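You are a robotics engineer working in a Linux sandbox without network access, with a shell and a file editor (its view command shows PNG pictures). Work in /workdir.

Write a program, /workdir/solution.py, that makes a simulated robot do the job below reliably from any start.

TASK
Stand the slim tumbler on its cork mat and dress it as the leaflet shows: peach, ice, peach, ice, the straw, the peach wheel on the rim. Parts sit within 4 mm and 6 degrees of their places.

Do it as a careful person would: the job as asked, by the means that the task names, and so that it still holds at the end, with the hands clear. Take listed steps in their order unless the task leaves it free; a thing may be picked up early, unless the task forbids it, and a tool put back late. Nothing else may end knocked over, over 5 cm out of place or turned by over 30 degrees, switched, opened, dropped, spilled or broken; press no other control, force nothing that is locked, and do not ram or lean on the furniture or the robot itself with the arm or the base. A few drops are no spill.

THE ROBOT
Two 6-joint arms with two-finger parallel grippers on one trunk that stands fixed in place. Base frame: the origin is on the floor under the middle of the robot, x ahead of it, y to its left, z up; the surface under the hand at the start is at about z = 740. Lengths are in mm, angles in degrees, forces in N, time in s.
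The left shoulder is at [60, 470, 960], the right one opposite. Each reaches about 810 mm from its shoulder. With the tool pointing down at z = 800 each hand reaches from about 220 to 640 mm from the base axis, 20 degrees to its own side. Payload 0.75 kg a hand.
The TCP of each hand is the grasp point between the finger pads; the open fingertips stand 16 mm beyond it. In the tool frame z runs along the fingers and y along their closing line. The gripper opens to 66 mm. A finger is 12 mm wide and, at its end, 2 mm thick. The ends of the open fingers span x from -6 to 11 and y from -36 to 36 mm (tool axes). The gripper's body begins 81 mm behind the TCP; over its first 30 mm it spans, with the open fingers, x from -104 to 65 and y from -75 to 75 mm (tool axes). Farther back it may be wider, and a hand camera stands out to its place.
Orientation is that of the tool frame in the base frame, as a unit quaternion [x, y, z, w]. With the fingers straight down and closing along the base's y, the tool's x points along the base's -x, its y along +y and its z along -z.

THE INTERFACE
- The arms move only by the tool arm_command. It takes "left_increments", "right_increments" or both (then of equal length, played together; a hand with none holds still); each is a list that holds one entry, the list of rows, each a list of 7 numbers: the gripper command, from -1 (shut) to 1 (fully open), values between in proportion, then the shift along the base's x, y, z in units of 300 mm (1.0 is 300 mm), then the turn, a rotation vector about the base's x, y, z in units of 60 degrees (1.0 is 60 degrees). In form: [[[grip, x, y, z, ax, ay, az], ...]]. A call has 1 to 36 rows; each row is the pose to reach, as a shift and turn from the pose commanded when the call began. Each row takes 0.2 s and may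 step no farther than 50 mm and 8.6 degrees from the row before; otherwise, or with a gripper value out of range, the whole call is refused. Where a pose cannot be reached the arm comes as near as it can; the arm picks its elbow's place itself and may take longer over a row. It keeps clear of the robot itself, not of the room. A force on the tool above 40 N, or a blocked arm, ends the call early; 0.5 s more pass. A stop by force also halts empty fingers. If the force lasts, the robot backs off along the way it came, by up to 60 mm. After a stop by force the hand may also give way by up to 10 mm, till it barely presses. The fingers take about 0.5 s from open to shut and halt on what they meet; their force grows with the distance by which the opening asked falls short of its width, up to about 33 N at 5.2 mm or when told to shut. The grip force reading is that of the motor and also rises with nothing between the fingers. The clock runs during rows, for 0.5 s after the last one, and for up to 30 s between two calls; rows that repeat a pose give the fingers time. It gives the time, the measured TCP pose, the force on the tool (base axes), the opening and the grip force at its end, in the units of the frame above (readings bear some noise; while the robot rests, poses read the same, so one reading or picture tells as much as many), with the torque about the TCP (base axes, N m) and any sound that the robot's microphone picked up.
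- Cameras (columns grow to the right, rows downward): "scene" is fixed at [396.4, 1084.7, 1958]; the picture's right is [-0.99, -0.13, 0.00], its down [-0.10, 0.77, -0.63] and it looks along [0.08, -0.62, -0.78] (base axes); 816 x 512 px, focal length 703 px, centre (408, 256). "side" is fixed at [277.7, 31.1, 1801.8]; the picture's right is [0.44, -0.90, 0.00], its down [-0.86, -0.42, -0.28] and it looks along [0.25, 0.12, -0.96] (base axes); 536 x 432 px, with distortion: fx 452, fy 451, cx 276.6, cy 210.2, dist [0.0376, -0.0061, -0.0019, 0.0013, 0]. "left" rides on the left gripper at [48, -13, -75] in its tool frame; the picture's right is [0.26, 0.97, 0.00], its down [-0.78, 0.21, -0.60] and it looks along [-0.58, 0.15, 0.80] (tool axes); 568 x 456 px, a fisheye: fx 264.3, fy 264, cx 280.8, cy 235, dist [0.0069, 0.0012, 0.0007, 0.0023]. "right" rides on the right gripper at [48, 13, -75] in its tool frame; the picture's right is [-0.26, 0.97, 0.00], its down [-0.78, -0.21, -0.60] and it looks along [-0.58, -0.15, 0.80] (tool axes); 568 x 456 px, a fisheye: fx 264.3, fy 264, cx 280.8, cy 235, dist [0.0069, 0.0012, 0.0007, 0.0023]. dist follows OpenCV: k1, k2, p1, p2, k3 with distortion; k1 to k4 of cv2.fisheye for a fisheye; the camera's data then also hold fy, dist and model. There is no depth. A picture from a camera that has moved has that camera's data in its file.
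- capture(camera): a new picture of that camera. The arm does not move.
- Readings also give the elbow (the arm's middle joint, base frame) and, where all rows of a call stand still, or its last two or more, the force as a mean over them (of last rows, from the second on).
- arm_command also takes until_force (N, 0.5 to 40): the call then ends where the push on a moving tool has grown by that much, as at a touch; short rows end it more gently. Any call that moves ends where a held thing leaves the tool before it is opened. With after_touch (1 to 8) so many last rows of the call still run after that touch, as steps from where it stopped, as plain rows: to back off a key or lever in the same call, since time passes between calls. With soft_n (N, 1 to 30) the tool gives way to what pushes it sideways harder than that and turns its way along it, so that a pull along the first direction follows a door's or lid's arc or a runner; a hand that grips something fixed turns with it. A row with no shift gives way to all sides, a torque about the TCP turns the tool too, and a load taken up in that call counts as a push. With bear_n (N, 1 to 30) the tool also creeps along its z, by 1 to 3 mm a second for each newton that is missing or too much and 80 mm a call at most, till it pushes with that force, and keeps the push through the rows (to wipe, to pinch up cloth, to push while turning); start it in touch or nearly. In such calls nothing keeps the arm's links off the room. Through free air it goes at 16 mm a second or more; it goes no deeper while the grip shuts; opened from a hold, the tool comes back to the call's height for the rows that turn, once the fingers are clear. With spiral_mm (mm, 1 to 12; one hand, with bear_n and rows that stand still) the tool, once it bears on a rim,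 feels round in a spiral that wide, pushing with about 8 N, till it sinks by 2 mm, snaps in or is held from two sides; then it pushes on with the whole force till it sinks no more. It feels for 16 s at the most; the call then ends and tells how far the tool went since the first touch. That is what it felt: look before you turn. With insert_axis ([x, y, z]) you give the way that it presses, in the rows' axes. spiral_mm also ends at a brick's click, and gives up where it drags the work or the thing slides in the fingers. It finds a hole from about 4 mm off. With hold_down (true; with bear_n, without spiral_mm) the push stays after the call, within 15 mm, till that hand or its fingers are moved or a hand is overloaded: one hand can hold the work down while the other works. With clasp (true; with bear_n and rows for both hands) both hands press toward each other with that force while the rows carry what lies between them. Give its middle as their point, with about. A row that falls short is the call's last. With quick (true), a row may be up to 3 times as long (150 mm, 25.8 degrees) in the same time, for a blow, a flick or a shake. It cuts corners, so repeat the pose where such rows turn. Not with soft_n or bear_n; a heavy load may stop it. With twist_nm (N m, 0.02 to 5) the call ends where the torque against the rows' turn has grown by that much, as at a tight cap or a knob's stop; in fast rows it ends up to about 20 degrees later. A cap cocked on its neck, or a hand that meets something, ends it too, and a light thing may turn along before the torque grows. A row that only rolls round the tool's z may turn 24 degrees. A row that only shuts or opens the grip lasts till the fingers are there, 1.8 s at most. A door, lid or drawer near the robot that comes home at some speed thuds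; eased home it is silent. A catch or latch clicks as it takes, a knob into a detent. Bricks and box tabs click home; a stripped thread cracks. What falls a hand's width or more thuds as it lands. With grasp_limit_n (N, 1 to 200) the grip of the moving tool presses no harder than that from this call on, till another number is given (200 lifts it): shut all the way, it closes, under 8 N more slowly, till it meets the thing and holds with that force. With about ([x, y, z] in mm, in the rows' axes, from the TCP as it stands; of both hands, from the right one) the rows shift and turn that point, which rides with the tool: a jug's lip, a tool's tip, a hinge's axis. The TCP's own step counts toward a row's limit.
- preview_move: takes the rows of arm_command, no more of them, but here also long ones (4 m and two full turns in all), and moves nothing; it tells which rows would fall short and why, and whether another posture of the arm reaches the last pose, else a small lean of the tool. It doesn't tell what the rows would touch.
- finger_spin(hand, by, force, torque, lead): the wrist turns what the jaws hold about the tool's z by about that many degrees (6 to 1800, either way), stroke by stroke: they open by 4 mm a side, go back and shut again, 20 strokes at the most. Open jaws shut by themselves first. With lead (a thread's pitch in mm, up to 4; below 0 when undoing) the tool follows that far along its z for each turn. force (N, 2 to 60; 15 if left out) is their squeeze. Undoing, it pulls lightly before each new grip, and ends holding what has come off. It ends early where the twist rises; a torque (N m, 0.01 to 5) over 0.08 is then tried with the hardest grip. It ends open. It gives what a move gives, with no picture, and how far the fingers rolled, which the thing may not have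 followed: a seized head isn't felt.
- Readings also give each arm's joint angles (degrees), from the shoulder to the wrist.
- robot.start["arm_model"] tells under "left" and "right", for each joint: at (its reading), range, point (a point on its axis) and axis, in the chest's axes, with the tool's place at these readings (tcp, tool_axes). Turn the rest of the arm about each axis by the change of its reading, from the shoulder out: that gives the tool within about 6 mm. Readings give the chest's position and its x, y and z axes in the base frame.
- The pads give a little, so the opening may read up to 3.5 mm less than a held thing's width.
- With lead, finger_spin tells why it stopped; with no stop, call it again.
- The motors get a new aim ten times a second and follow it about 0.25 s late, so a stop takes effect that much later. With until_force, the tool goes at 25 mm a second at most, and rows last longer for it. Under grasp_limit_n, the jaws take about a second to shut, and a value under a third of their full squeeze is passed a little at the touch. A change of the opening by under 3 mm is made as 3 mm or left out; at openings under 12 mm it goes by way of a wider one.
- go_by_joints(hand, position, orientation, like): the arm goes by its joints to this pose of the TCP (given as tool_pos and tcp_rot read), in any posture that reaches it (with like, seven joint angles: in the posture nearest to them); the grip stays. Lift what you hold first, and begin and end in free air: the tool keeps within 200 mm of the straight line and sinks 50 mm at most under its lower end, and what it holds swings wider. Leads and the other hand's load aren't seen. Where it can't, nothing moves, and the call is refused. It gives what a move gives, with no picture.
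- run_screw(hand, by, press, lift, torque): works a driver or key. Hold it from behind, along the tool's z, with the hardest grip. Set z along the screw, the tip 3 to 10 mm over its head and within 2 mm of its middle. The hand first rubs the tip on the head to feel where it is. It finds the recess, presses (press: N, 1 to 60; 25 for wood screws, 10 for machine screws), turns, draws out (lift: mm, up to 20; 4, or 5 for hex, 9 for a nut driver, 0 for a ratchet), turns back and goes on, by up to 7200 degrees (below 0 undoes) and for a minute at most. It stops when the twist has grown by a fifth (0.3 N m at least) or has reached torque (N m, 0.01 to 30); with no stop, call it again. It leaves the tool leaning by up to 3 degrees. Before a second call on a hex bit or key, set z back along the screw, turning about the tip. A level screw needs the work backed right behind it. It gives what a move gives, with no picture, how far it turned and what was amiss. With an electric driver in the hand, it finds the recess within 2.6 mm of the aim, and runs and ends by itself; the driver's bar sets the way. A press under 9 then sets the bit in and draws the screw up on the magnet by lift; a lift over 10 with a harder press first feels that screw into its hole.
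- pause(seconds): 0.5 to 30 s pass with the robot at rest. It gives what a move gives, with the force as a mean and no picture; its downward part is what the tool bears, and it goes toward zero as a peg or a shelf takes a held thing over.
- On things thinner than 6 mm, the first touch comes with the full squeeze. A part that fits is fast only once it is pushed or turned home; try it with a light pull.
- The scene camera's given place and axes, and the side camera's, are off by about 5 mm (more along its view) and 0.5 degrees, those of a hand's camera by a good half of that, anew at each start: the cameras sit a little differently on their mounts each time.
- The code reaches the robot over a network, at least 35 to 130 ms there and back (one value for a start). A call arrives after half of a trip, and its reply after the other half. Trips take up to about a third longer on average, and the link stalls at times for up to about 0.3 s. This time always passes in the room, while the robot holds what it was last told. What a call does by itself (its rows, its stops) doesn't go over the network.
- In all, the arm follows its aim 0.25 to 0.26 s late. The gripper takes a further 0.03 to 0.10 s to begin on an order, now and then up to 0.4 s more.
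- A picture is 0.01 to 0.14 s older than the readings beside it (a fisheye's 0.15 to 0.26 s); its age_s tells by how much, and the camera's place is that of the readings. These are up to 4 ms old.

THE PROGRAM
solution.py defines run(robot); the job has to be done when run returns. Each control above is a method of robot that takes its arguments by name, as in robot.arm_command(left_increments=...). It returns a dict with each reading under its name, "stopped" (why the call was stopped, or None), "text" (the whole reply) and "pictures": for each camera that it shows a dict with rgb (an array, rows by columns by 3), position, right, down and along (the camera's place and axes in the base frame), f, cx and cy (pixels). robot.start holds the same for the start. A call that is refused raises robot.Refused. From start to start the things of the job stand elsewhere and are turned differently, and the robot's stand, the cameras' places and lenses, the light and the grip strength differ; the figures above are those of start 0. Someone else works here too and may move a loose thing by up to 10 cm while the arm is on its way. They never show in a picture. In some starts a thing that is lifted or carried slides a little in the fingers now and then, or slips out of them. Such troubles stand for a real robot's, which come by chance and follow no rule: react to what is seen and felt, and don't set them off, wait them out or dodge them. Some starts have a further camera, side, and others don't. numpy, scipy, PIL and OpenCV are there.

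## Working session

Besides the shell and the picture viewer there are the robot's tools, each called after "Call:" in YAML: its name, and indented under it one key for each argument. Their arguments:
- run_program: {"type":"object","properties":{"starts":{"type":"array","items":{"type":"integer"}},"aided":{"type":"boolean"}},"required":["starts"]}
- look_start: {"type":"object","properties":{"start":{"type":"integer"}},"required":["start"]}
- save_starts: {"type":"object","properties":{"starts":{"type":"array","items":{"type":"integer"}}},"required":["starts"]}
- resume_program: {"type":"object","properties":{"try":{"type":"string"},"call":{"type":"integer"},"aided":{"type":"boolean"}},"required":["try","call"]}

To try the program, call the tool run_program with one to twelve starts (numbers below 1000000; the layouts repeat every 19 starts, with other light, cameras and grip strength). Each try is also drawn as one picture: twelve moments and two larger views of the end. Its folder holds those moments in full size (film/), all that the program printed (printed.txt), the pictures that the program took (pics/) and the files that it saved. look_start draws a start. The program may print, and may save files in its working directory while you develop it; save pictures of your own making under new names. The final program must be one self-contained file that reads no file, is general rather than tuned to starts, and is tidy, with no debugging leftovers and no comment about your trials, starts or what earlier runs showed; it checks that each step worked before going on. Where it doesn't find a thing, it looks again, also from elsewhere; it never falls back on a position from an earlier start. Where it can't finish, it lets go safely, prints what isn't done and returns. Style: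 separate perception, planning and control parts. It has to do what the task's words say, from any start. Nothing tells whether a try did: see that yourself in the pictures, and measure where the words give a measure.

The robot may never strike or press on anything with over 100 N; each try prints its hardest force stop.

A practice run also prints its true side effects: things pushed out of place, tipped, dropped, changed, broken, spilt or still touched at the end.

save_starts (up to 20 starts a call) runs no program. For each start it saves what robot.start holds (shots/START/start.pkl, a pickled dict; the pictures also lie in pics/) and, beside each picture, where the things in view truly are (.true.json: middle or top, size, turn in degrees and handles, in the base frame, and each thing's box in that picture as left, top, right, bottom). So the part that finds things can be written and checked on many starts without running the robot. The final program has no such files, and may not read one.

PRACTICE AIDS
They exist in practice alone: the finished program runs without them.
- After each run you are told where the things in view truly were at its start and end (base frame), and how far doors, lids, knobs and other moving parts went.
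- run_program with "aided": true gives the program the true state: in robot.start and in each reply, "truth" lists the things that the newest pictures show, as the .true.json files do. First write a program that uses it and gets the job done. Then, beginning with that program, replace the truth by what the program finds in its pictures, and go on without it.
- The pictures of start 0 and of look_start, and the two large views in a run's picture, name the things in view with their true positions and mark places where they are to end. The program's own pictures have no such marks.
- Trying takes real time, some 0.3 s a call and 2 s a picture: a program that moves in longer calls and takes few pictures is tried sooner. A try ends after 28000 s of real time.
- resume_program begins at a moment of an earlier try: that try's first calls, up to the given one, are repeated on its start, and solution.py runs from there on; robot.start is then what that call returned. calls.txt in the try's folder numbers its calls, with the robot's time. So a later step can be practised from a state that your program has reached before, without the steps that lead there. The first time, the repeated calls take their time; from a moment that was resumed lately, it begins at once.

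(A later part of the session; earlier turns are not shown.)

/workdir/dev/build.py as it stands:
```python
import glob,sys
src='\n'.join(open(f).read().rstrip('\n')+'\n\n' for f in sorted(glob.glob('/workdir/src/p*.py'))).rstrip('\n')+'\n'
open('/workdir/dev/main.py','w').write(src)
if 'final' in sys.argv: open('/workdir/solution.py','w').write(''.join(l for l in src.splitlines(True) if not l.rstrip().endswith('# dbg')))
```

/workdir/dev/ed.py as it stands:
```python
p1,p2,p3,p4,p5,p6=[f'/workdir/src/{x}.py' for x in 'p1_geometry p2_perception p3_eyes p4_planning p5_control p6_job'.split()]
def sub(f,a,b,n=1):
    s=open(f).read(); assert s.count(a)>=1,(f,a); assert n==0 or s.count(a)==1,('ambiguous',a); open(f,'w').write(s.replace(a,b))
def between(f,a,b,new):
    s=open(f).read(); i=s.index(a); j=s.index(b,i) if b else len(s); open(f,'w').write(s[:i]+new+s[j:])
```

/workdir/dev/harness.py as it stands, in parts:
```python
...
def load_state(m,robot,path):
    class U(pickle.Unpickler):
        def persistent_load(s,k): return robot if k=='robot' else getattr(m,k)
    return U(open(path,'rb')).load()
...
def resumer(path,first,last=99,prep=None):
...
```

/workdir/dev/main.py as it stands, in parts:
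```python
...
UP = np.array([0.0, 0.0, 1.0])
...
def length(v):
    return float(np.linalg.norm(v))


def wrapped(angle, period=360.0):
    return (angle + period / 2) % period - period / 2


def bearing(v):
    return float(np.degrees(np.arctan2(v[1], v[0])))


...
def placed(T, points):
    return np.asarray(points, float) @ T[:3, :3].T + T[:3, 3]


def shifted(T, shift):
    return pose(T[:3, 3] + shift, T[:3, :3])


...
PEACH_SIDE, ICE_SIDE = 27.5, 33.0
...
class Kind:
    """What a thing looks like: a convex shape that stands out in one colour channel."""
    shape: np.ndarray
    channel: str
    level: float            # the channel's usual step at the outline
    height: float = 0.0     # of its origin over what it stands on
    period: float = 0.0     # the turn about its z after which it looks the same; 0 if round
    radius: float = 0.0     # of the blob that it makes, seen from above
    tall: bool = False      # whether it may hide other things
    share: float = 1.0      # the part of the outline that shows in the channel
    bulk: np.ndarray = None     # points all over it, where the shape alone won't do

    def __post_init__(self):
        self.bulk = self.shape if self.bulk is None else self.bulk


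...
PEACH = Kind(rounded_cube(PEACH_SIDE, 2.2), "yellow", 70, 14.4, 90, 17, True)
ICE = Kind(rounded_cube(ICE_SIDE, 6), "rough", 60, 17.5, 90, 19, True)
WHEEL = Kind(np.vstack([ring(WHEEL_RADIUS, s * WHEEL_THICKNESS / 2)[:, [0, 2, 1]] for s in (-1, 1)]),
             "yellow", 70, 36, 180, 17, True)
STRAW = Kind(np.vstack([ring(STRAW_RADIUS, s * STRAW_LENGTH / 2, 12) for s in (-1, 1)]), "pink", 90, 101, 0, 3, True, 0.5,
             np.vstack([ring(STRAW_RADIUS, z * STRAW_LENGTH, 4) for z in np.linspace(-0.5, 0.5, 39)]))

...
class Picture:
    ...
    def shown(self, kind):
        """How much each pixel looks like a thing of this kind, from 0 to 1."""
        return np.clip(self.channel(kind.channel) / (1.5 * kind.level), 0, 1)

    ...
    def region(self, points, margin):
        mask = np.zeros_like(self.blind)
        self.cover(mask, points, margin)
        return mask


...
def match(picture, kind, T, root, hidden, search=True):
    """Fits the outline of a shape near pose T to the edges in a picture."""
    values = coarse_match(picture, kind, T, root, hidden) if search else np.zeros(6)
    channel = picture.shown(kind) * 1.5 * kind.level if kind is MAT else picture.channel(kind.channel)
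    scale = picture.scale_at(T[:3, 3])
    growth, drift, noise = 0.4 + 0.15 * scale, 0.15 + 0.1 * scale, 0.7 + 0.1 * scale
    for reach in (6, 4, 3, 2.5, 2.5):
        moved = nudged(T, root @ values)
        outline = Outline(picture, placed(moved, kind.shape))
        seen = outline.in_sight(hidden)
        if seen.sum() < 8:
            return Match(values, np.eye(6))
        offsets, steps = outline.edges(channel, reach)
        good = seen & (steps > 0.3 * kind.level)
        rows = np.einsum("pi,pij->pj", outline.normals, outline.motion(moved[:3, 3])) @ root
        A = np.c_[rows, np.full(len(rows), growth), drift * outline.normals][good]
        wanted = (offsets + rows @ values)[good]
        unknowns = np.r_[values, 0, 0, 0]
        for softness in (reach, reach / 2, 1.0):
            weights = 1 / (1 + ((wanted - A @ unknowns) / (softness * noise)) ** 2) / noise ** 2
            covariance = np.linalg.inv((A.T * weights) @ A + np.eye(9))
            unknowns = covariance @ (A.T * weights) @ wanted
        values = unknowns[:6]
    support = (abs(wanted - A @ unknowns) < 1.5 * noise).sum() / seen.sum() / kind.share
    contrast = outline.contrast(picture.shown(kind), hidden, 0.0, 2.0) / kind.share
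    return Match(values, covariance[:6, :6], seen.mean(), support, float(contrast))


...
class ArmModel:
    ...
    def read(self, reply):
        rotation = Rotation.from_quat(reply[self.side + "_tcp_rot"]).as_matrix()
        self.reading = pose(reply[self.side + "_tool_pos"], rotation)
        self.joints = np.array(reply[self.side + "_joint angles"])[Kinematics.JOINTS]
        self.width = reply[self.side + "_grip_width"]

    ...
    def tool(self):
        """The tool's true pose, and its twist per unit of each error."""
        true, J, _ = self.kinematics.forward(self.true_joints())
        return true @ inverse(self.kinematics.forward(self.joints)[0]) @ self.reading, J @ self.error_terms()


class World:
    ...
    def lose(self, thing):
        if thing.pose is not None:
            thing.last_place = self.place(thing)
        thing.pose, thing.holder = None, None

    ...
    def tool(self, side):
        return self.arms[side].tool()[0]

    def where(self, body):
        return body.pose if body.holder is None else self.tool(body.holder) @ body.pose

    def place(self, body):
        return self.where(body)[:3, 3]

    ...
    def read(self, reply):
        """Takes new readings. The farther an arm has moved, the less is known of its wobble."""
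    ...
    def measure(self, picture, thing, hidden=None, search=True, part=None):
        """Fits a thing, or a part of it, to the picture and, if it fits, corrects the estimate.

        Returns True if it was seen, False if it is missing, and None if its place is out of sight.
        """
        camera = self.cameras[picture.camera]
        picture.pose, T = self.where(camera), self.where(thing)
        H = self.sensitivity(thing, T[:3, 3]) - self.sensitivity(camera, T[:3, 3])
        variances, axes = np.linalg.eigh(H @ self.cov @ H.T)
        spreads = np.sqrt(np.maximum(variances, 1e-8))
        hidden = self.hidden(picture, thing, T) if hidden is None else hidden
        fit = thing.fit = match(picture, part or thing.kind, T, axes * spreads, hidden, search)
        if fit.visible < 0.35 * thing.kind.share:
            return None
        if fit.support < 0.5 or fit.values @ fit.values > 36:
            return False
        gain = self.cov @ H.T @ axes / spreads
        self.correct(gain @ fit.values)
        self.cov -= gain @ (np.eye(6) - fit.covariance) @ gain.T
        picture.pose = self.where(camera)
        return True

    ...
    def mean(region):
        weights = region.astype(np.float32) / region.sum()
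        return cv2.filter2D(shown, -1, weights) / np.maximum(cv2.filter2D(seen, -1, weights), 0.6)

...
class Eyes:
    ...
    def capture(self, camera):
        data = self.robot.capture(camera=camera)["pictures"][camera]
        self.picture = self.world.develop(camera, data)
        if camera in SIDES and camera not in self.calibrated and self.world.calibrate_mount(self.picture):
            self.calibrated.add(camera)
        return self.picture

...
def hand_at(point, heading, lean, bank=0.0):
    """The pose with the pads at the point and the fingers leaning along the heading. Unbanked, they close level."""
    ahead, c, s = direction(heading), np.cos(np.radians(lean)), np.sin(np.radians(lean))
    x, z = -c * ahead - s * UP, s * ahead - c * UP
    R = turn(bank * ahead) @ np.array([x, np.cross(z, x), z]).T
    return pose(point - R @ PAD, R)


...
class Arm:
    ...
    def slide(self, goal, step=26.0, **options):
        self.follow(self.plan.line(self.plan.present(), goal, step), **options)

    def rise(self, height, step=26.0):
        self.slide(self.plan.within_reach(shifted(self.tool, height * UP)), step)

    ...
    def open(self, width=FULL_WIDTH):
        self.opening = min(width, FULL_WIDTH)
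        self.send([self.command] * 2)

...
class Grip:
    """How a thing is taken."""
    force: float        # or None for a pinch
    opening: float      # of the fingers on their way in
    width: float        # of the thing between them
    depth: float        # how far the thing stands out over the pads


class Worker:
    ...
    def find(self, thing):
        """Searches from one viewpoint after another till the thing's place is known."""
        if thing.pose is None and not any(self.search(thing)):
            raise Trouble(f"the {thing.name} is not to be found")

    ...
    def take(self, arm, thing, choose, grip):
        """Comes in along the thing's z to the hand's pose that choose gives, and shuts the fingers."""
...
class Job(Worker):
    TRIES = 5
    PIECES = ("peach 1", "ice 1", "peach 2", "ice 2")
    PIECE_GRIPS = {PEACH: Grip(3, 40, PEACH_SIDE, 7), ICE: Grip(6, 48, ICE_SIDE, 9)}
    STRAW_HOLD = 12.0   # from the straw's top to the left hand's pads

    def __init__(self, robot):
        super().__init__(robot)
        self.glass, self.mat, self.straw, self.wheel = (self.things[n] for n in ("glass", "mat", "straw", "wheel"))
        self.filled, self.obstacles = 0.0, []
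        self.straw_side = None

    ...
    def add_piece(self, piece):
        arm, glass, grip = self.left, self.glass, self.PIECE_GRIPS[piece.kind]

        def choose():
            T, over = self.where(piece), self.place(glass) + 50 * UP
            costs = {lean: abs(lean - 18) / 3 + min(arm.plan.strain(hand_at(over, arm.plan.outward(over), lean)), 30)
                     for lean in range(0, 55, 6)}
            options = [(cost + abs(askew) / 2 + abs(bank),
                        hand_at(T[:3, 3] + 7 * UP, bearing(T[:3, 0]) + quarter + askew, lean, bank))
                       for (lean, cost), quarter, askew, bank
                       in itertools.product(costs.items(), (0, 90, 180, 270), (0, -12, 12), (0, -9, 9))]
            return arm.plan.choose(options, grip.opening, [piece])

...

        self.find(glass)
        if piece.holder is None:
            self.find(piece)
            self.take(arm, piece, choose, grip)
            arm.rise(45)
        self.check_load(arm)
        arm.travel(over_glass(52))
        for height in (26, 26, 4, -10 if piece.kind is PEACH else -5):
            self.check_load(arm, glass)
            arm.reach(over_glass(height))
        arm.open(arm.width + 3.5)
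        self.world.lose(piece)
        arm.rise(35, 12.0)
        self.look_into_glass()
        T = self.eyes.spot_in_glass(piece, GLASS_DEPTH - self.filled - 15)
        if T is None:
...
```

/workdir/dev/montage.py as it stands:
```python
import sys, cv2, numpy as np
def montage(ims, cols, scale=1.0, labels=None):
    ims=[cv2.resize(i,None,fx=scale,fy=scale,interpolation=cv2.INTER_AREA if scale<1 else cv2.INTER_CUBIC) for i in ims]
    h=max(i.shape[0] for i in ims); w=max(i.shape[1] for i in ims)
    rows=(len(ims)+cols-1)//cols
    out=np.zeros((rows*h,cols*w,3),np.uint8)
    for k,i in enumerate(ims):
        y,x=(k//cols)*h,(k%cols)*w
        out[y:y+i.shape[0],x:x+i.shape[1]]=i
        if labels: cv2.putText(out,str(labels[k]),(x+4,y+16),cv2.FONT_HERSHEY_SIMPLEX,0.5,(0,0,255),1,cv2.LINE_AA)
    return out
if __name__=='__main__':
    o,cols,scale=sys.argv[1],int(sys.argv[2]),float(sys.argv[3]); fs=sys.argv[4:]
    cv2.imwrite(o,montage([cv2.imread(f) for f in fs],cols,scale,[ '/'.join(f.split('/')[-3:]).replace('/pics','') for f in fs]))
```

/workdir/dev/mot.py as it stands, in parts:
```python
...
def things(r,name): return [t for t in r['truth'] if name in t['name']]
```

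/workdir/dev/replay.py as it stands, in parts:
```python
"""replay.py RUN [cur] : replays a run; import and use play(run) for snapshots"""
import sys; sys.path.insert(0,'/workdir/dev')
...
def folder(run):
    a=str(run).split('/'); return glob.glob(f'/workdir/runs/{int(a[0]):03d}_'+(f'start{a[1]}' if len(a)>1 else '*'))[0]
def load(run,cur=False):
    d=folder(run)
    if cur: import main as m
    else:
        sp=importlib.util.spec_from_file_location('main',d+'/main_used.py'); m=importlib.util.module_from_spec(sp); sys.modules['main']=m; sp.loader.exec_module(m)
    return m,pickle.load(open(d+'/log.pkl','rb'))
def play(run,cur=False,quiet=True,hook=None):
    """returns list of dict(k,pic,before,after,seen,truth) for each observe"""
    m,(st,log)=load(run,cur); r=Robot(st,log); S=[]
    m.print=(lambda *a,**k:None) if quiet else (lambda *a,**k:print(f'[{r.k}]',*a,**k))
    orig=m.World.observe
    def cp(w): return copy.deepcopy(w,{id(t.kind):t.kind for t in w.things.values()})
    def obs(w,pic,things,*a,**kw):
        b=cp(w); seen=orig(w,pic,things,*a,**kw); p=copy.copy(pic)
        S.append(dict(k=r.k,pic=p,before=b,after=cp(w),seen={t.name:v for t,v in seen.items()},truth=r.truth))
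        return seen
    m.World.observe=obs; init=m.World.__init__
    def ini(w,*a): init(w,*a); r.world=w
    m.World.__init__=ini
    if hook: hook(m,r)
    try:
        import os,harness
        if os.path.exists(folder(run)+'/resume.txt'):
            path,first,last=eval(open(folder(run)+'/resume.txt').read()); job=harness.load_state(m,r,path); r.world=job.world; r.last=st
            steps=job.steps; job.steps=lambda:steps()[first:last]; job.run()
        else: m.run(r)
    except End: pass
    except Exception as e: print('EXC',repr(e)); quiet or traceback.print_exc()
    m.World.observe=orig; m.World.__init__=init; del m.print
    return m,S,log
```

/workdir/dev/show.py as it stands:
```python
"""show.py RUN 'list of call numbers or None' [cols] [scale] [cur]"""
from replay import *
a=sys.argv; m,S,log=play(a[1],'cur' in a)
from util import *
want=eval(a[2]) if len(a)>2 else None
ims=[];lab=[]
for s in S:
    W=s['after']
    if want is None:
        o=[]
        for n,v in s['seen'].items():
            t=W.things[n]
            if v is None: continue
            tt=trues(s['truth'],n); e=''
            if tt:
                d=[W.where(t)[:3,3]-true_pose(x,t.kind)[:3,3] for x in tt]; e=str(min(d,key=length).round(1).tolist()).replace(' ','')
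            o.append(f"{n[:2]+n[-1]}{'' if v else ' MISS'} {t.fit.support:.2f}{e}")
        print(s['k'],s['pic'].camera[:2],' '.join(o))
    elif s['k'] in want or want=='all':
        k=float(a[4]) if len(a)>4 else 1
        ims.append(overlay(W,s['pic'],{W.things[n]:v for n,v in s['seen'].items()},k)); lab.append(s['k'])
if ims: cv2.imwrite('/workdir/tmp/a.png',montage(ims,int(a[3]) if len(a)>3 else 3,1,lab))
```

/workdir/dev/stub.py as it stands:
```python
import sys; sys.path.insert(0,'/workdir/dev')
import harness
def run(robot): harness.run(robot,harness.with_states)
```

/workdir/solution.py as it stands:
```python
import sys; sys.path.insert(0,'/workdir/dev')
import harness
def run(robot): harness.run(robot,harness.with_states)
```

```bash
cd /workdir/dev && cat > crop.py <<'E'
"""crop.py RUN calls x0 y0 x1 y1 scale cols"""
from replay import *
import cv2
from montage import montage
a=sys.argv; st,log=pickle.load(open(folder(a[1])+'/log.pkl','rb')); x0,y0,x1,y1=map(int,a[3:7]); ks=eval(a[2])
ims=[cv2.resize(np.ascontiguousarray(next(iter(log[k-1][2]['pictures'].values()))['rgb'][y0:y1,x0:x1,::-1]),None,fx=float(a[7]),fy=float(a[7]),interpolation=cv2.INTER_CUBIC) for k in ks]
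cv2.imwrite('/workdir/tmp/a.png',montage(ims,int(a[8]),1,ks))
E
grep -n capture ../runs/022_start2/calls.txt | awk -F'[: ]' '$1>84 && $1<104 || $1>168 && $1<205 {printf $1" "}'; python crop.py 22/2 "[96,100,102,180,184,201]" 160 120 400 330 2.2 3
```

```text
85 87 89 92 96 100 102 169 171 173 175 180 184 187 189 191 193 200 Traceback (most recent call last):
  File "/workdir/dev/crop.py", line 6, in <module>
    ims=[cv2.resize(np.ascontiguousarray(next(iter(log[k-1][2]['pictures'].values()))['rgb'][y0:y1,x0:x1,::-1]),None,fx=float(a[7]),fy=float(a[7]),interpolation=cv2.INTER_CUBIC) for k in ks]
                                         ~~~~^^^^^^^^^^^^^^^^^^^^^^^^^^^^^^^^^^^^^^^^
StopIteration
```

View /workdir/tmp/a.png

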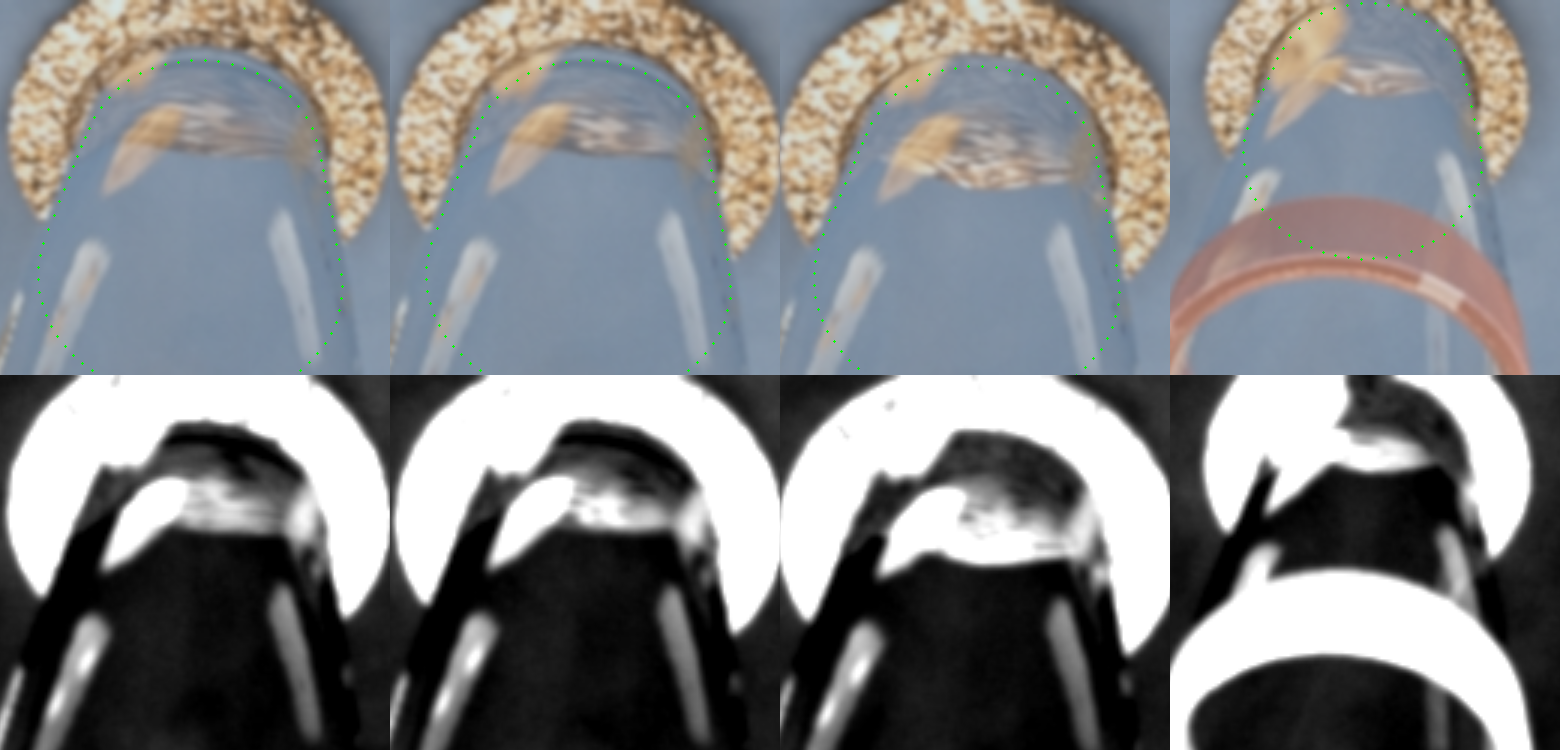

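```bash
cd /workdir/dev && python crop.py 22/2 "[96,100,102,180,184,200]" 160 120 400 330 2.2 3
```

```text
(no output)
```

View /workdir/tmp/a.png

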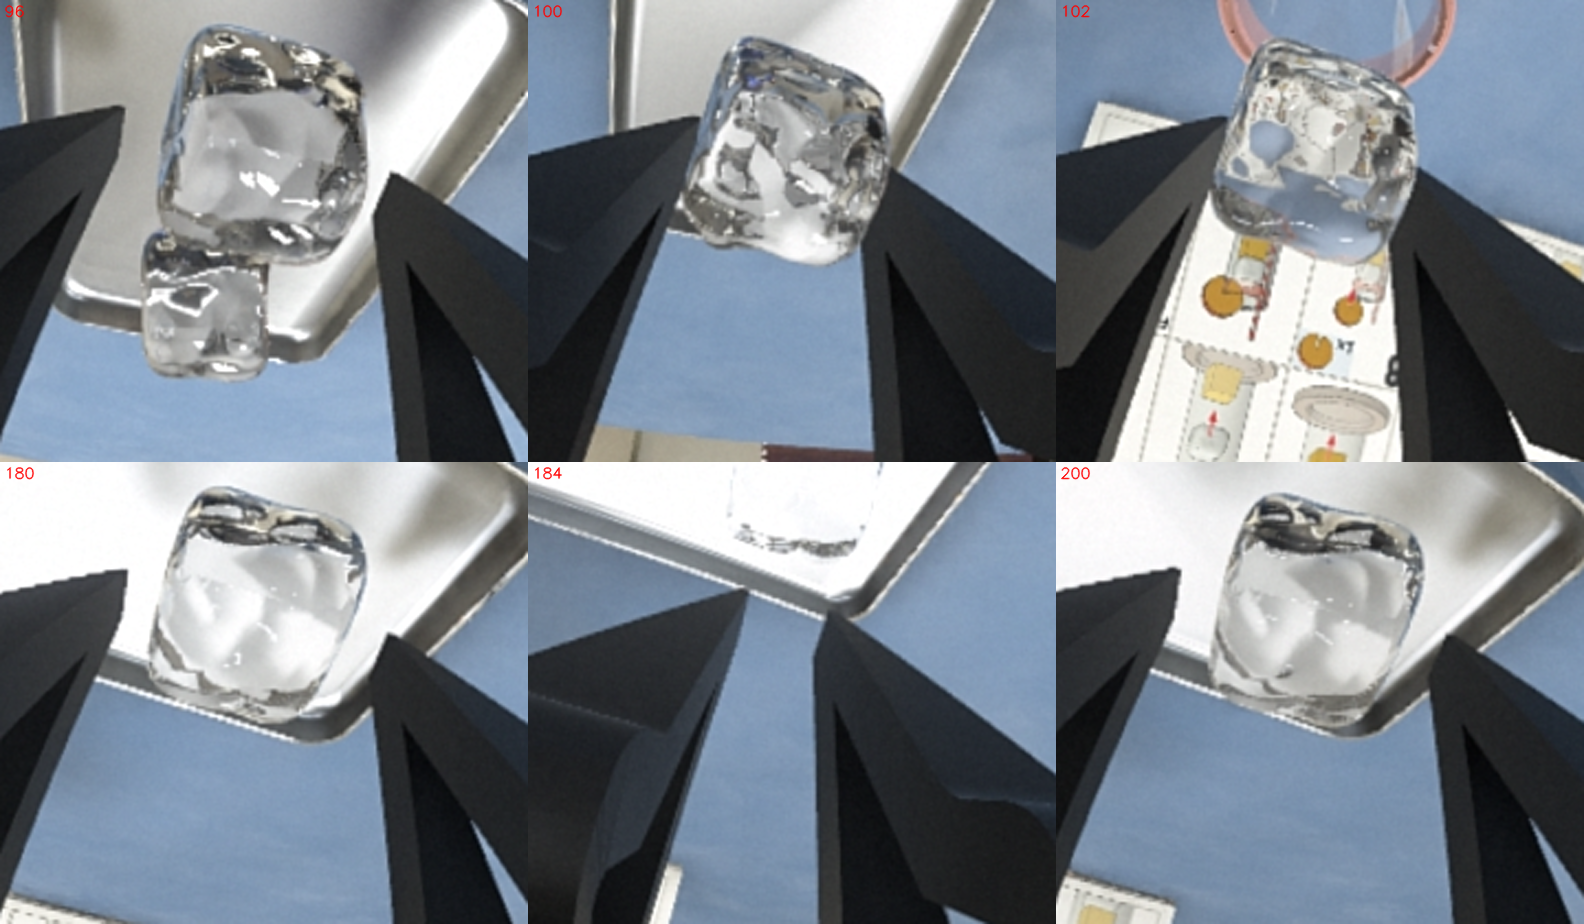

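```bash
cd /workdir/dev && ls ../runs/022_start2/*.pkl && cat > x_ice.py <<'E'
import sys; sys.path.insert(0,'/workdir/dev')
import harness, numpy as np
def entry(r):
    import main as m
    from main import UP,hand_at,bearing,Grip,Trouble,shifted,pose,wrapped
    J=harness.load_state(m,r,STATE); arm=J.left; ice=J.things['ice 2']
    def tr():
        T=r.capture(camera='left')['truth']; p=arm.tool[:3,3]
        return min([t for t in T if 'ice block' in t['name']],key=lambda t:np.linalg.norm((p-t['centre'])[:2]))
    for h,f,rel in TRIALS:
        try:
            J.find(ice); t0=tr()
            def choose():
                T=J.where(ice); y=bearing(T[:3,0]); y+=90*round(wrapped(t0['yaw']+rel-y)/90)
                return arm.plan.choose([(abs(l-18)/3,hand_at(T[:3,3]+h*UP,y,l)) for l in range(0,40,6)],48,[ice])
            J.take(arm,ice,choose,Grip(f,48,33,16-h)); low=arm.tool; w=arm.width
            try:
                arm.rise(45); t1=tr(); a=arm.tool
                arm.slide(shifted(a,np.array([-60,-40,40]))); arm.slide(a); t2=tr()
                print('RES',h,f,rel,'w',w,arm.width,'tilt',t1['tilt'],t2['tilt'],'off',(m.placed(arm.tool,m.PAD)-t2['centre']).round(1))
                arm.slide(shifted(low,1.0*UP),10.)
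            except Trouble as e: print('RES',h,f,rel,'w',w,'SLIP')
            arm.open(48); J.world.lose(ice); arm.rise(50)
        except Trouble as e: print('RES',h,f,rel,e); J.world.lose(ice)
STATE='/workdir/runs/022_start2/state_169.pkl'
TRIALS=[(0,12,90),(3,12,90),(0,6,90),(-3,12,90),(3,20,90),(7,20,90),(0,12,270),(3,12,270),(0,12,0),(3,12,0),(0,12,180),(3,12,180),(0,20,90),(0,20,180)]
def run(robot): harness.run(robot,entry)
E
cp x_ice.py ../solution.py
```

```text
../runs/022_start2/log.pkl
../runs/022_start2/state_121.pkl
../runs/022_start2/state_169.pkl
../runs/022_start2/state_265.pkl
../runs/022_start2/state_3.pkl
../runs/022_start2/state_34.pkl
../runs/022_start2/state_83.pkl
```

Call:
resume_program:
  try: "022_start2"
  call: 169
  aided: true

```text
start 2: the program ran to its end; ended at 562 s after 270 calls; force stops 0; side effects: none; picture: runs/023_start2/film.png
truly, at the start (base frame, mm): rimmed cork mat middle [547.0, 239.0, 745.0], turned -102.0 degrees; slim sugared tumbler middle [469.0, 361.0, 820.0], turned -86.0 degrees; peach piece middle [451.0, 75.0, 764.0], turned -128.0 degrees; ice block middle [571.0, 510.0, 760.0], turned -110.0 degrees; peach piece middle [449.0, 8.0, 764.0], turned -148.0 degrees; ice block middle [543.0, 458.0, 760.0], turned -124.0 degrees; peach wheel middle [387.0, -12.0, 786.0], turned -140.0 degrees; striped straw middle [626.0, -135.0, 841.0], turned -140.0 degrees; steel ice pan middle [559.0, 484.0, 746.0], turned -118.0 degrees; garnish board middle [425.0, 20.0, 761.0], turned -140.0 degrees
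truly, at the end (base frame, mm): rimmed cork mat middle [547.0, 239.0, 745.0], turned -102.0 degrees; slim sugared tumbler middle [549.0, 238.0, 825.0], turned -96.0 degrees; peach piece middle [555.0, 235.0, 831.0], turned -119.0 degrees; ice block middle [592.0, 517.0, 760.0], turned -76.0 degrees; peach piece middle [550.0, 237.0, 773.0], turned 127.0 degrees; ice block middle [544.0, 242.0, 804.0], turned -49.0 degrees; peach wheel middle [387.0, -12.0, 786.0], turned -140.0 degrees; striped straw middle [626.0, -135.0, 841.0], turned -140.0 degrees; steel ice pan middle [560.0, 484.0, 746.0], turned -119.0 degrees; peach cube middle [349.0, -549.0, 753.0], turned -105.0 degrees; cocktail cherry middle [396.0, -561.0, 753.0], turned -78.0 degrees; square fruit dish middle [366.0, -579.0, 746.0], turned -105.0 degrees; peach cube middle [383.0, -609.0, 753.0], turned -87.0 degrees; wooden straw stand middle [626.0, -132.0, 765.0], turned -140.0 degrees; leaflet middle [854.0, 183.0, 873.0], turned -118.0 degrees
RES 0 12 90 w 30.7 30.7 tilt 4 4 off [10.6  5.1 -2.4]
  STOP stopped in row 4 (left hand): the held thing left the tool; the commanded pose is now the measured one
RES 3 12 90 w 30.0 SLIP
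RES 0 6 90 w 31.7 31.7 tilt 8 8 off [ 8.8 -0.3 -2.5]
RES -3 12 90 w 31.7 31.7 tilt 10 9 off [10.8  0.1 -4.5]
  STOP stopped in row 4 (left hand): the held thing left the tool; the commanded pose is now the measured one
RES 3 20 90 w 30.4 SLIP
  STOP stopped in row 3 (left hand): the held thing left the tool; the commanded pose is now the measured one
RES 7 20 90 w 29.6 SLIP
RES 0 12 270 no pose is in reach and clear
RES 3 12 270 no pose is in reach and clear
RES 0 12 0 w 30.4 30.4 tilt 4 4 off [ 6.6 -0.5 -3.4]
RES 3 12 0 w 30.7 30.7 tilt 5 4 off [6.  0.9 2. ]
RES 0 12 180 the ice 2 is not where it was
RES 3 12 180 the ice 2 is not where it was
RES 0 20 90 w 31.5 31.5 tilt 8 7 off [ 5.2 -1.1 -3.1]
RES 0 20 180 the ice 2 is not where it was
calls 270 pics 85 cpu 14
```

```bash
cd /workdir/dev && grep -n "RES" ../runs/023_start2/dbg.txt | head -0; cat ../runs/023_start2/dbg.txt | cut -c1-80; python - <<'E'
from replay import *
st,log=pickle.load(open(folder('23')+'/log.pkl','rb'))
print([(k+1,round(log[k-1][2]['left_tool_pos'][2]) if log[k-1][0]!='capture' else 0) for k,l in enumerate(log) if l[0]=='capture' and k>195])
E
```

```text
[17] took ice 2 off [ 0.3  0.2 -0.6] width 30.7
[40] took ice 2 off [-0.5  0.4  0.2] width 30.0
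[69] took ice 2 off [ 0.6  0.8 -1.2] width 31.7
[96] took ice 2 off [-0.5  0.9 -1.1] width 31.7
[129] took ice 2 off [-0.3 -0.6  1.2] width 30.4
[149] took ice 2 off [-0.3  0.6 -0. ] width 29.6
[179] took ice 2 off [ 0.1  0.2 -0.9] width 30.4
[205] took ice 2 off [-0.  -1.1  1.2] width 30.7
[255] took ice 2 off [-1.1 -0.5 -0.2] width 31.5
[(197, 798), (200, 774), (207, 817), (210, 815), (215, 899), (216, 0), (218, 852), (220, 818), (223, 796), (225, 896), (226, 0), (228, 853), (230, 817), (235, 796), (237, 896), (238, 0), (240, 850), (242, 818), (244, 796), (251, 768), (257, 810), (260, 806), (265, 897), (266, 0), (268, 852), (270, 818)]
```

```bash
cd /workdir/dev && python crop.py 23 "[218,220,223,228,230,235,268,270]" 170 110 400 320 1.8 4
```

```text
(no output)
```

View /workdir/tmp/a.png

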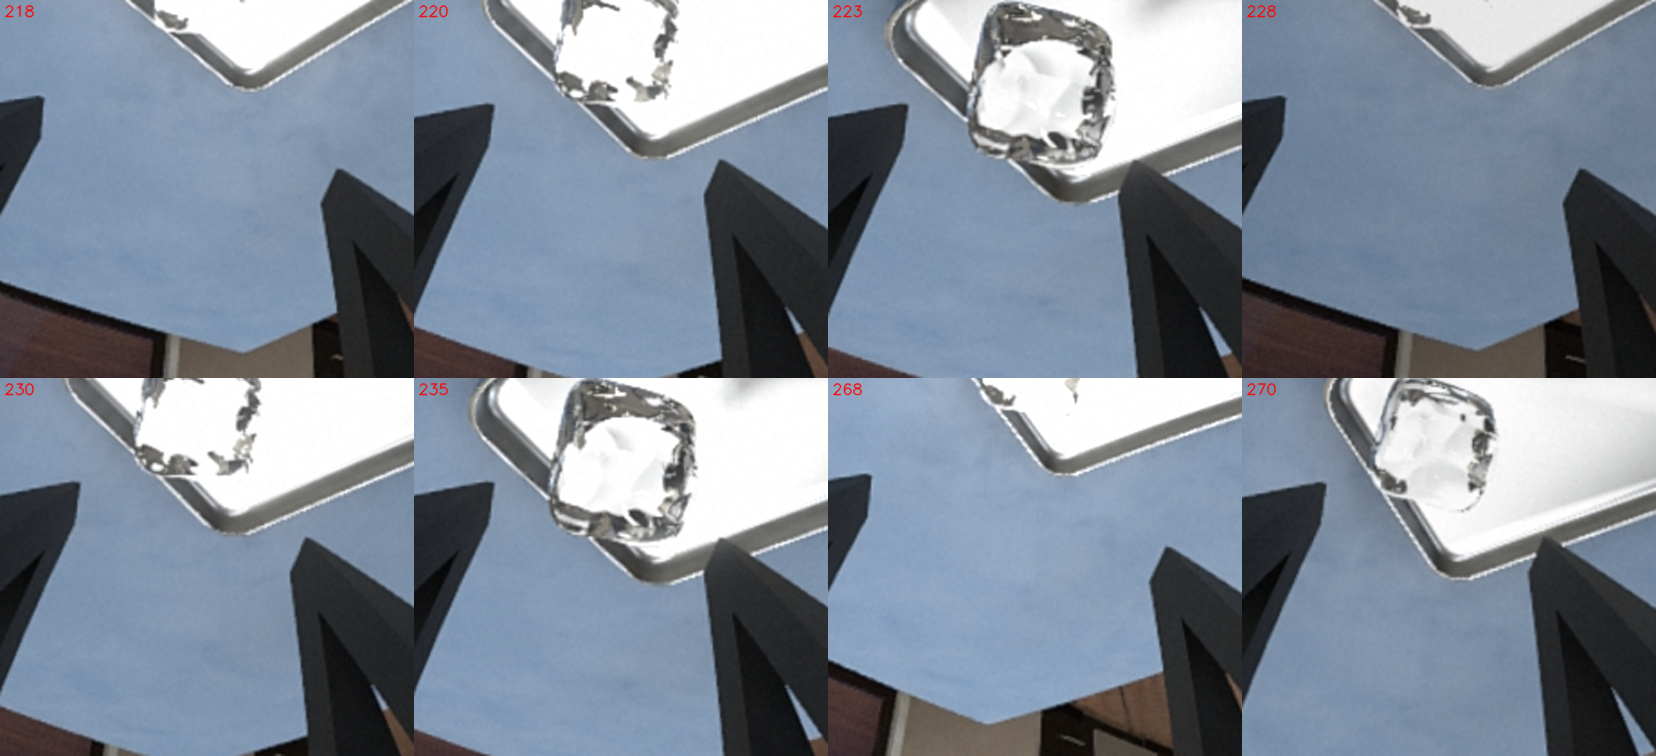

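```bash
cd /workdir/dev && python - <<'E'
from ed import *
sub('replay.py','''        if os.path.exists(folder(run)+'/resume.txt'):''','''        ns={}; src=open(folder(run)+'/solution.py').read(); ls=harness.load_state
        def ls2(*a): j=ls(*a); r.world=j.world; r.last=st; return j
        if 'def entry(' in src:
            exec(src,ns); harness.load_state=ls2; ns['print']=m.print
            try: ns['entry'](r)
            finally: harness.load_state=ls
        elif os.path.exists(folder(run)+'/resume.txt'):''')
E
cat > t11.py <<'E'
from replay import *
for run in sys.argv[1:]:
  m,S,log=play(run)
  for s in S:
    W=s['after']
    for n,v in s['seen'].items():
        t=W.things[n]
        if n.startswith('ice') and t.holder is None and v is not None and (not v or t.fit.support<0.62):
            pic=s['pic']; reg=pic.region(m.placed(W.where(t),t.kind.shape),0)>pic.blind
            print(run,s['k'],n,v,'vis %.2f sup %.2f mah %.0f con %.2f tex %.2f'%(t.fit.visible,t.fit.support,t.fit.values@t.fit.values,t.fit.contrast,pic.shown(t.kind)[reg].mean()),'d %.0f'%m.length(W.place(t)-pic.eye))
E
python t11.py 23 22/2 22/4; python show.py 23 "[218,220,223,235,268,270]" 3 1
```

```text
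23 9 ice 2 True vis 0.74 sup 0.61 mah 8 con 0.59 tex 0.68 d 119
23 13 ice 2 True vis 0.74 sup 0.61 mah 14 con 0.51 tex 0.89 d 99
23 223 ice 2 False vis 0.73 sup 0.45 mah 5 con 0.44 tex 0.82 d 120
23 235 ice 2 False vis 0.74 sup 0.45 mah 3 con 0.46 tex 0.73 d 119
23 270 ice 2 False vis 0.66 sup 0.46 mah 3 con 0.52 tex 0.80 d 142
22/2 87 ice 2 True vis 0.70 sup 0.57 mah 8 con 0.55 tex 0.97 d 200
22/2 92 ice 1 True vis 1.00 sup 0.55 mah 3 con 0.57 tex 0.92 d 120
22/2 96 ice 1 True vis 1.00 sup 0.56 mah 1 con 0.55 tex 0.87 d 103
22/2 171 ice 2 True vis 0.90 sup 0.62 mah 31 con 0.51 tex 0.32 d 176
22/4 101 ice 2 True vis 0.67 sup 0.59 mah 3 con 0.59 tex 0.62 d 207
22/4 103 ice 2 False vis 0.59 sup 0.44 mah 1 con 0.46 tex 0.92 d 182
22/4 108 ice 1 True vis 1.00 sup 0.59 mah 4 con 0.60 tex 0.97 d 126
22/4 114 ice 1 True vis 0.96 sup 0.57 mah 1 con 0.53 tex 0.90 d 109
22/4 179 ice 2 True vis 1.00 sup 0.60 mah 8 con 0.56 tex 0.30 d 180
22/4 283 ice 2 True vis 0.73 sup 0.58 mah 5 con 0.59 tex 0.82 d 108
```

View /workdir/tmp/a.png

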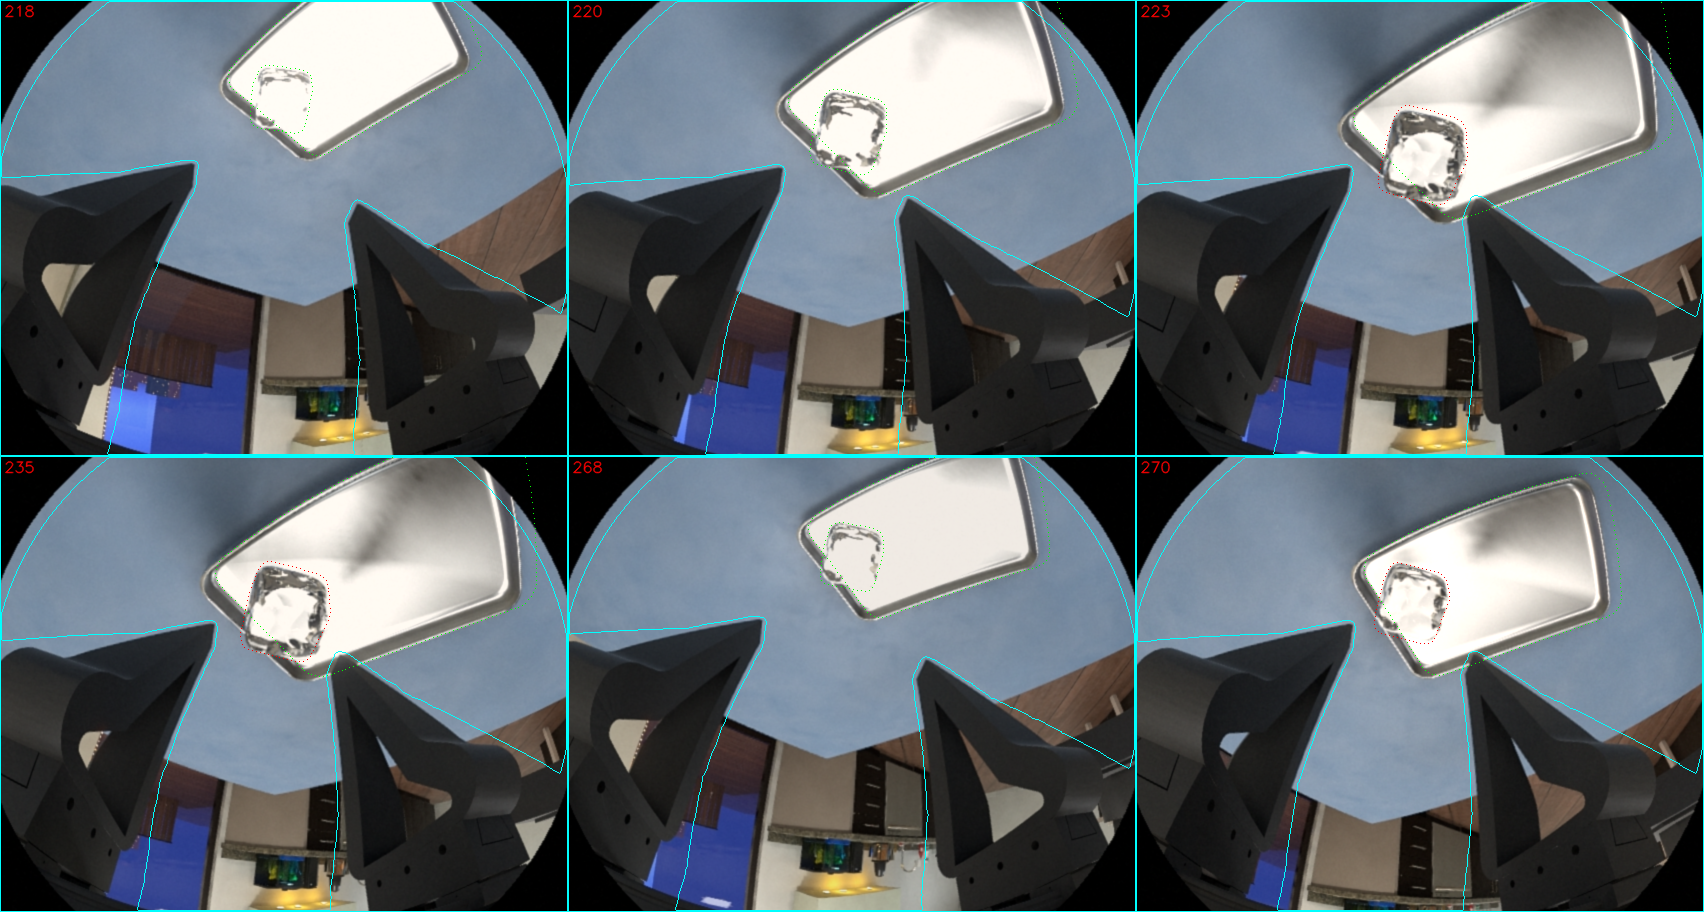

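```bash
cd /workdir/dev && cat > e4.py <<'E'
from ed import *
sub(p2,'''    bulk: np.ndarray = None     # points''','''    lumps: float = 0.1      # how far the true outline strays from the shape
    bulk: np.ndarray = None     # points''')
sub(p2,'"rough", 60, 17.5, 90, 19, True)','"rough", 60, 17.5, 90, 19, True, lumps=0.5)')
sub(p2,'''True, 0.5,
             np.vstack''','''True, 0.5,
             bulk=np.vstack''')
sub(p2,'0.7 + 0.1 * scale\n','0.7 + kind.lumps * scale\n')
sub(p2,'''        if fit.support < 0.5 or fit.values @ fit.values > 36:
            return False
''','''        if fit.values @ fit.values > 36:
            return False
        if fit.support < 0.5:
            return None if fit.contrast > 0.35 else False
''')
sub(p2,'and None if its place is out of sight.','and None if the picture does not tell.')
sub(p6,'''    depth: float        # how far the thing stands out over the pads
''','''    depth: float        # how far the thing stands out over the pads
''')
sub(p6,'Grip(3, 40, PEACH_SIDE, 7), ICE: Grip(6, 48, ICE_SIDE, 9)','Grip(3, 40, PEACH_SIDE, 7), ICE: Grip(12, 48, ICE_SIDE, 18)')
sub(p6,'''hand_at(T[:3, 3] + 7 * UP, bearing''','''hand_at(T[:3, 3] + raised * UP, bearing''')
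sub(p6,'''self.PIECE_GRIPS[piece.kind]
''','''self.PIECE_GRIPS[piece.kind]
        raised = grip.width / 2 - grip.depth    # the pads over the piece's middle
''')
sub(p6,'(26, 26, 4, -10 if piece.kind is PEACH else -5)','(26, 26, 8, -3 - raised)')
E
python e4.py; python build.py; cp stub.py ../solution.py; grep -n "raised" main.py
```

```text
1362:        raised = grip.width / 2 - grip.depth    # the pads over the piece's middle
1369:                        hand_at(T[:3, 3] + raised * UP, bearing(T[:3, 0]) + quarter + askew, lean, bank))
1384:        for height in (26, 26, 8, -3 - raised):
```

```bash
cd /workdir/dev && cat > res.sh <<'E'
#!/bin/bash
# res.sh RUNFOLDER CALL FIRST [LAST]
cat > /workdir/solution.py <<F
import sys; sys.path.insert(0,'/workdir/dev')
import harness
def run(robot): harness.run(robot,harness.resumer('/workdir/runs/$1/state_$2.pkl',$3,${4:-99}))
F
E
chmod +x res.sh; ./res.sh 022_start2 169 5
```

```text
(no output)
```

Call:
resume_program:
  try: "022_start2"
  call: 169
  aided: true

```text
start 2: the program ran to its end; ended at 467 s after 188 calls; force stops 0; side effects: none; picture: runs/024_start2/film.png
truly, at the start (base frame, mm): rimmed cork mat middle [547.0, 239.0, 745.0], turned -102.0 degrees; slim sugared tumbler middle [469.0, 361.0, 820.0], turned -86.0 degrees; peach piece middle [451.0, 75.0, 764.0], turned -128.0 degrees; ice block middle [571.0, 510.0, 760.0], turned -110.0 degrees; peach piece middle [449.0, 8.0, 764.0], turned -148.0 degrees; ice block middle [543.0, 458.0, 760.0], turned -124.0 degrees; peach wheel middle [387.0, -12.0, 786.0], turned -140.0 degrees; striped straw middle [626.0, -135.0, 841.0], turned -140.0 degrees; steel ice pan middle [559.0, 484.0, 746.0], turned -118.0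 degrees; garnish board middle [425.0, 20.0, 761.0], turned -140.0 degrees
truly, at the end (base frame, mm): rimmed cork mat middle [547.0, 239.0, 745.0], turned -102.0 degrees; slim sugared tumbler middle [549.0, 238.0, 825.0], turned -96.0 degrees; peach piece middle [555.0, 235.0, 831.0], turned -120.0 degrees; ice block middle [543.0, 240.0, 863.0], turned -112.0 degrees; ice block middle [544.0, 242.0, 804.0], turned -50.0 degrees; peach wheel middle [530.0, 219.0, 909.0], turned 41.0 degrees; striped straw middle [567.0, 246.0, 853.0], turned -53.0 degrees; steel ice pan middle [559.0, 484.0, 746.0], turned -118.0 degrees; peach cube middle [349.0, -549.0, 753.0], turned -105.0 degrees; cocktail cherry middle [396.0, -561.0, 753.0], turned -78.0 degrees; square fruit dish middle [366.0, -579.0, 746.0], turned -105.0 degrees; peach cube middle [383.0, -609.0, 753.0], turned -87.0 degrees; wooden straw stand middle [626.0, -132.0, 765.0], turned -140.0 degrees
[125] slid? straw False
[127] slid? straw False
[130] slid? straw True
calls 188 pics 53 cpu 12
```

```bash
cd /workdir; cat runs/024_start2/dbg.txt | cut -c1-150
```

```text
[15] took ice 2 off [-0.6  0.1  0.3] width 31.5
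[50] in glass ice 2 0.25 (array([ -4. ,   3.9, -38.9]), -20)
[66] took straw off [-0.2  0.2  0.9] width 4.6
[84] took straw off [ 1.2 -0.8  0.5] width 4.6
[88] gap 56.0 [3.5 9.  5.4 2. ]
[103]   straw 9.0 9.0 slid -0.9 1.0
[105]   straw 20.5 22.9 slid -2.7 1.09
[107]   straw 32.0 35.7 slid -4.0 1.04
[109]   straw 43.5 48.9 slid -5.4 1.11
[111]   straw 55.0 60.6 slid -6.7 0.93
[113]   straw 66.5 73.1 slid -7.5 0.97
[115]   straw 78.0 86.6 slid -8.4 1.0
[117]   straw 89.5 97.7 slid -8.4 0.76
[119]   straw 101.0 109.4 slid -9.2 0.9
[121]   straw 112.5 122.3 slid -9.7 0.94
[123]   straw 124.0 133.0 slid -10.0 0.96
[125] slid? straw False
[125]   straw 135.5 144.9 slid -9.7 0.29
[127] slid? straw False
[127]   straw 147.0 156.5 slid -9.9 0.29
[130] slid? straw True
[130]   straw 150.0 144.5 slid -4.9 0.62
[134] straw True [ 13.3  20.2 -58.2] 22.558618481179856
[156] pinch 1.0 9.0
[156] took wheel off [-0.4  0.7  0.5] width 9.0
[165]   wheel 27 [ 7.4  0.1 23.7] 0.6 0.76
[167]   wheel 27 [ 7.5  0.1 23.7] 0.6 0.92
[173]   wheel 13 [ 7.6  0.1 23.7] 0.6 0.92
[178]   wheel 4 [ 7.3  0.2 24.1] 0.6 0.97
[186] wheel 221.0 401.0 [-1.1 -3.6  2.3] [ 0.7 -0.7 -0. ]
```

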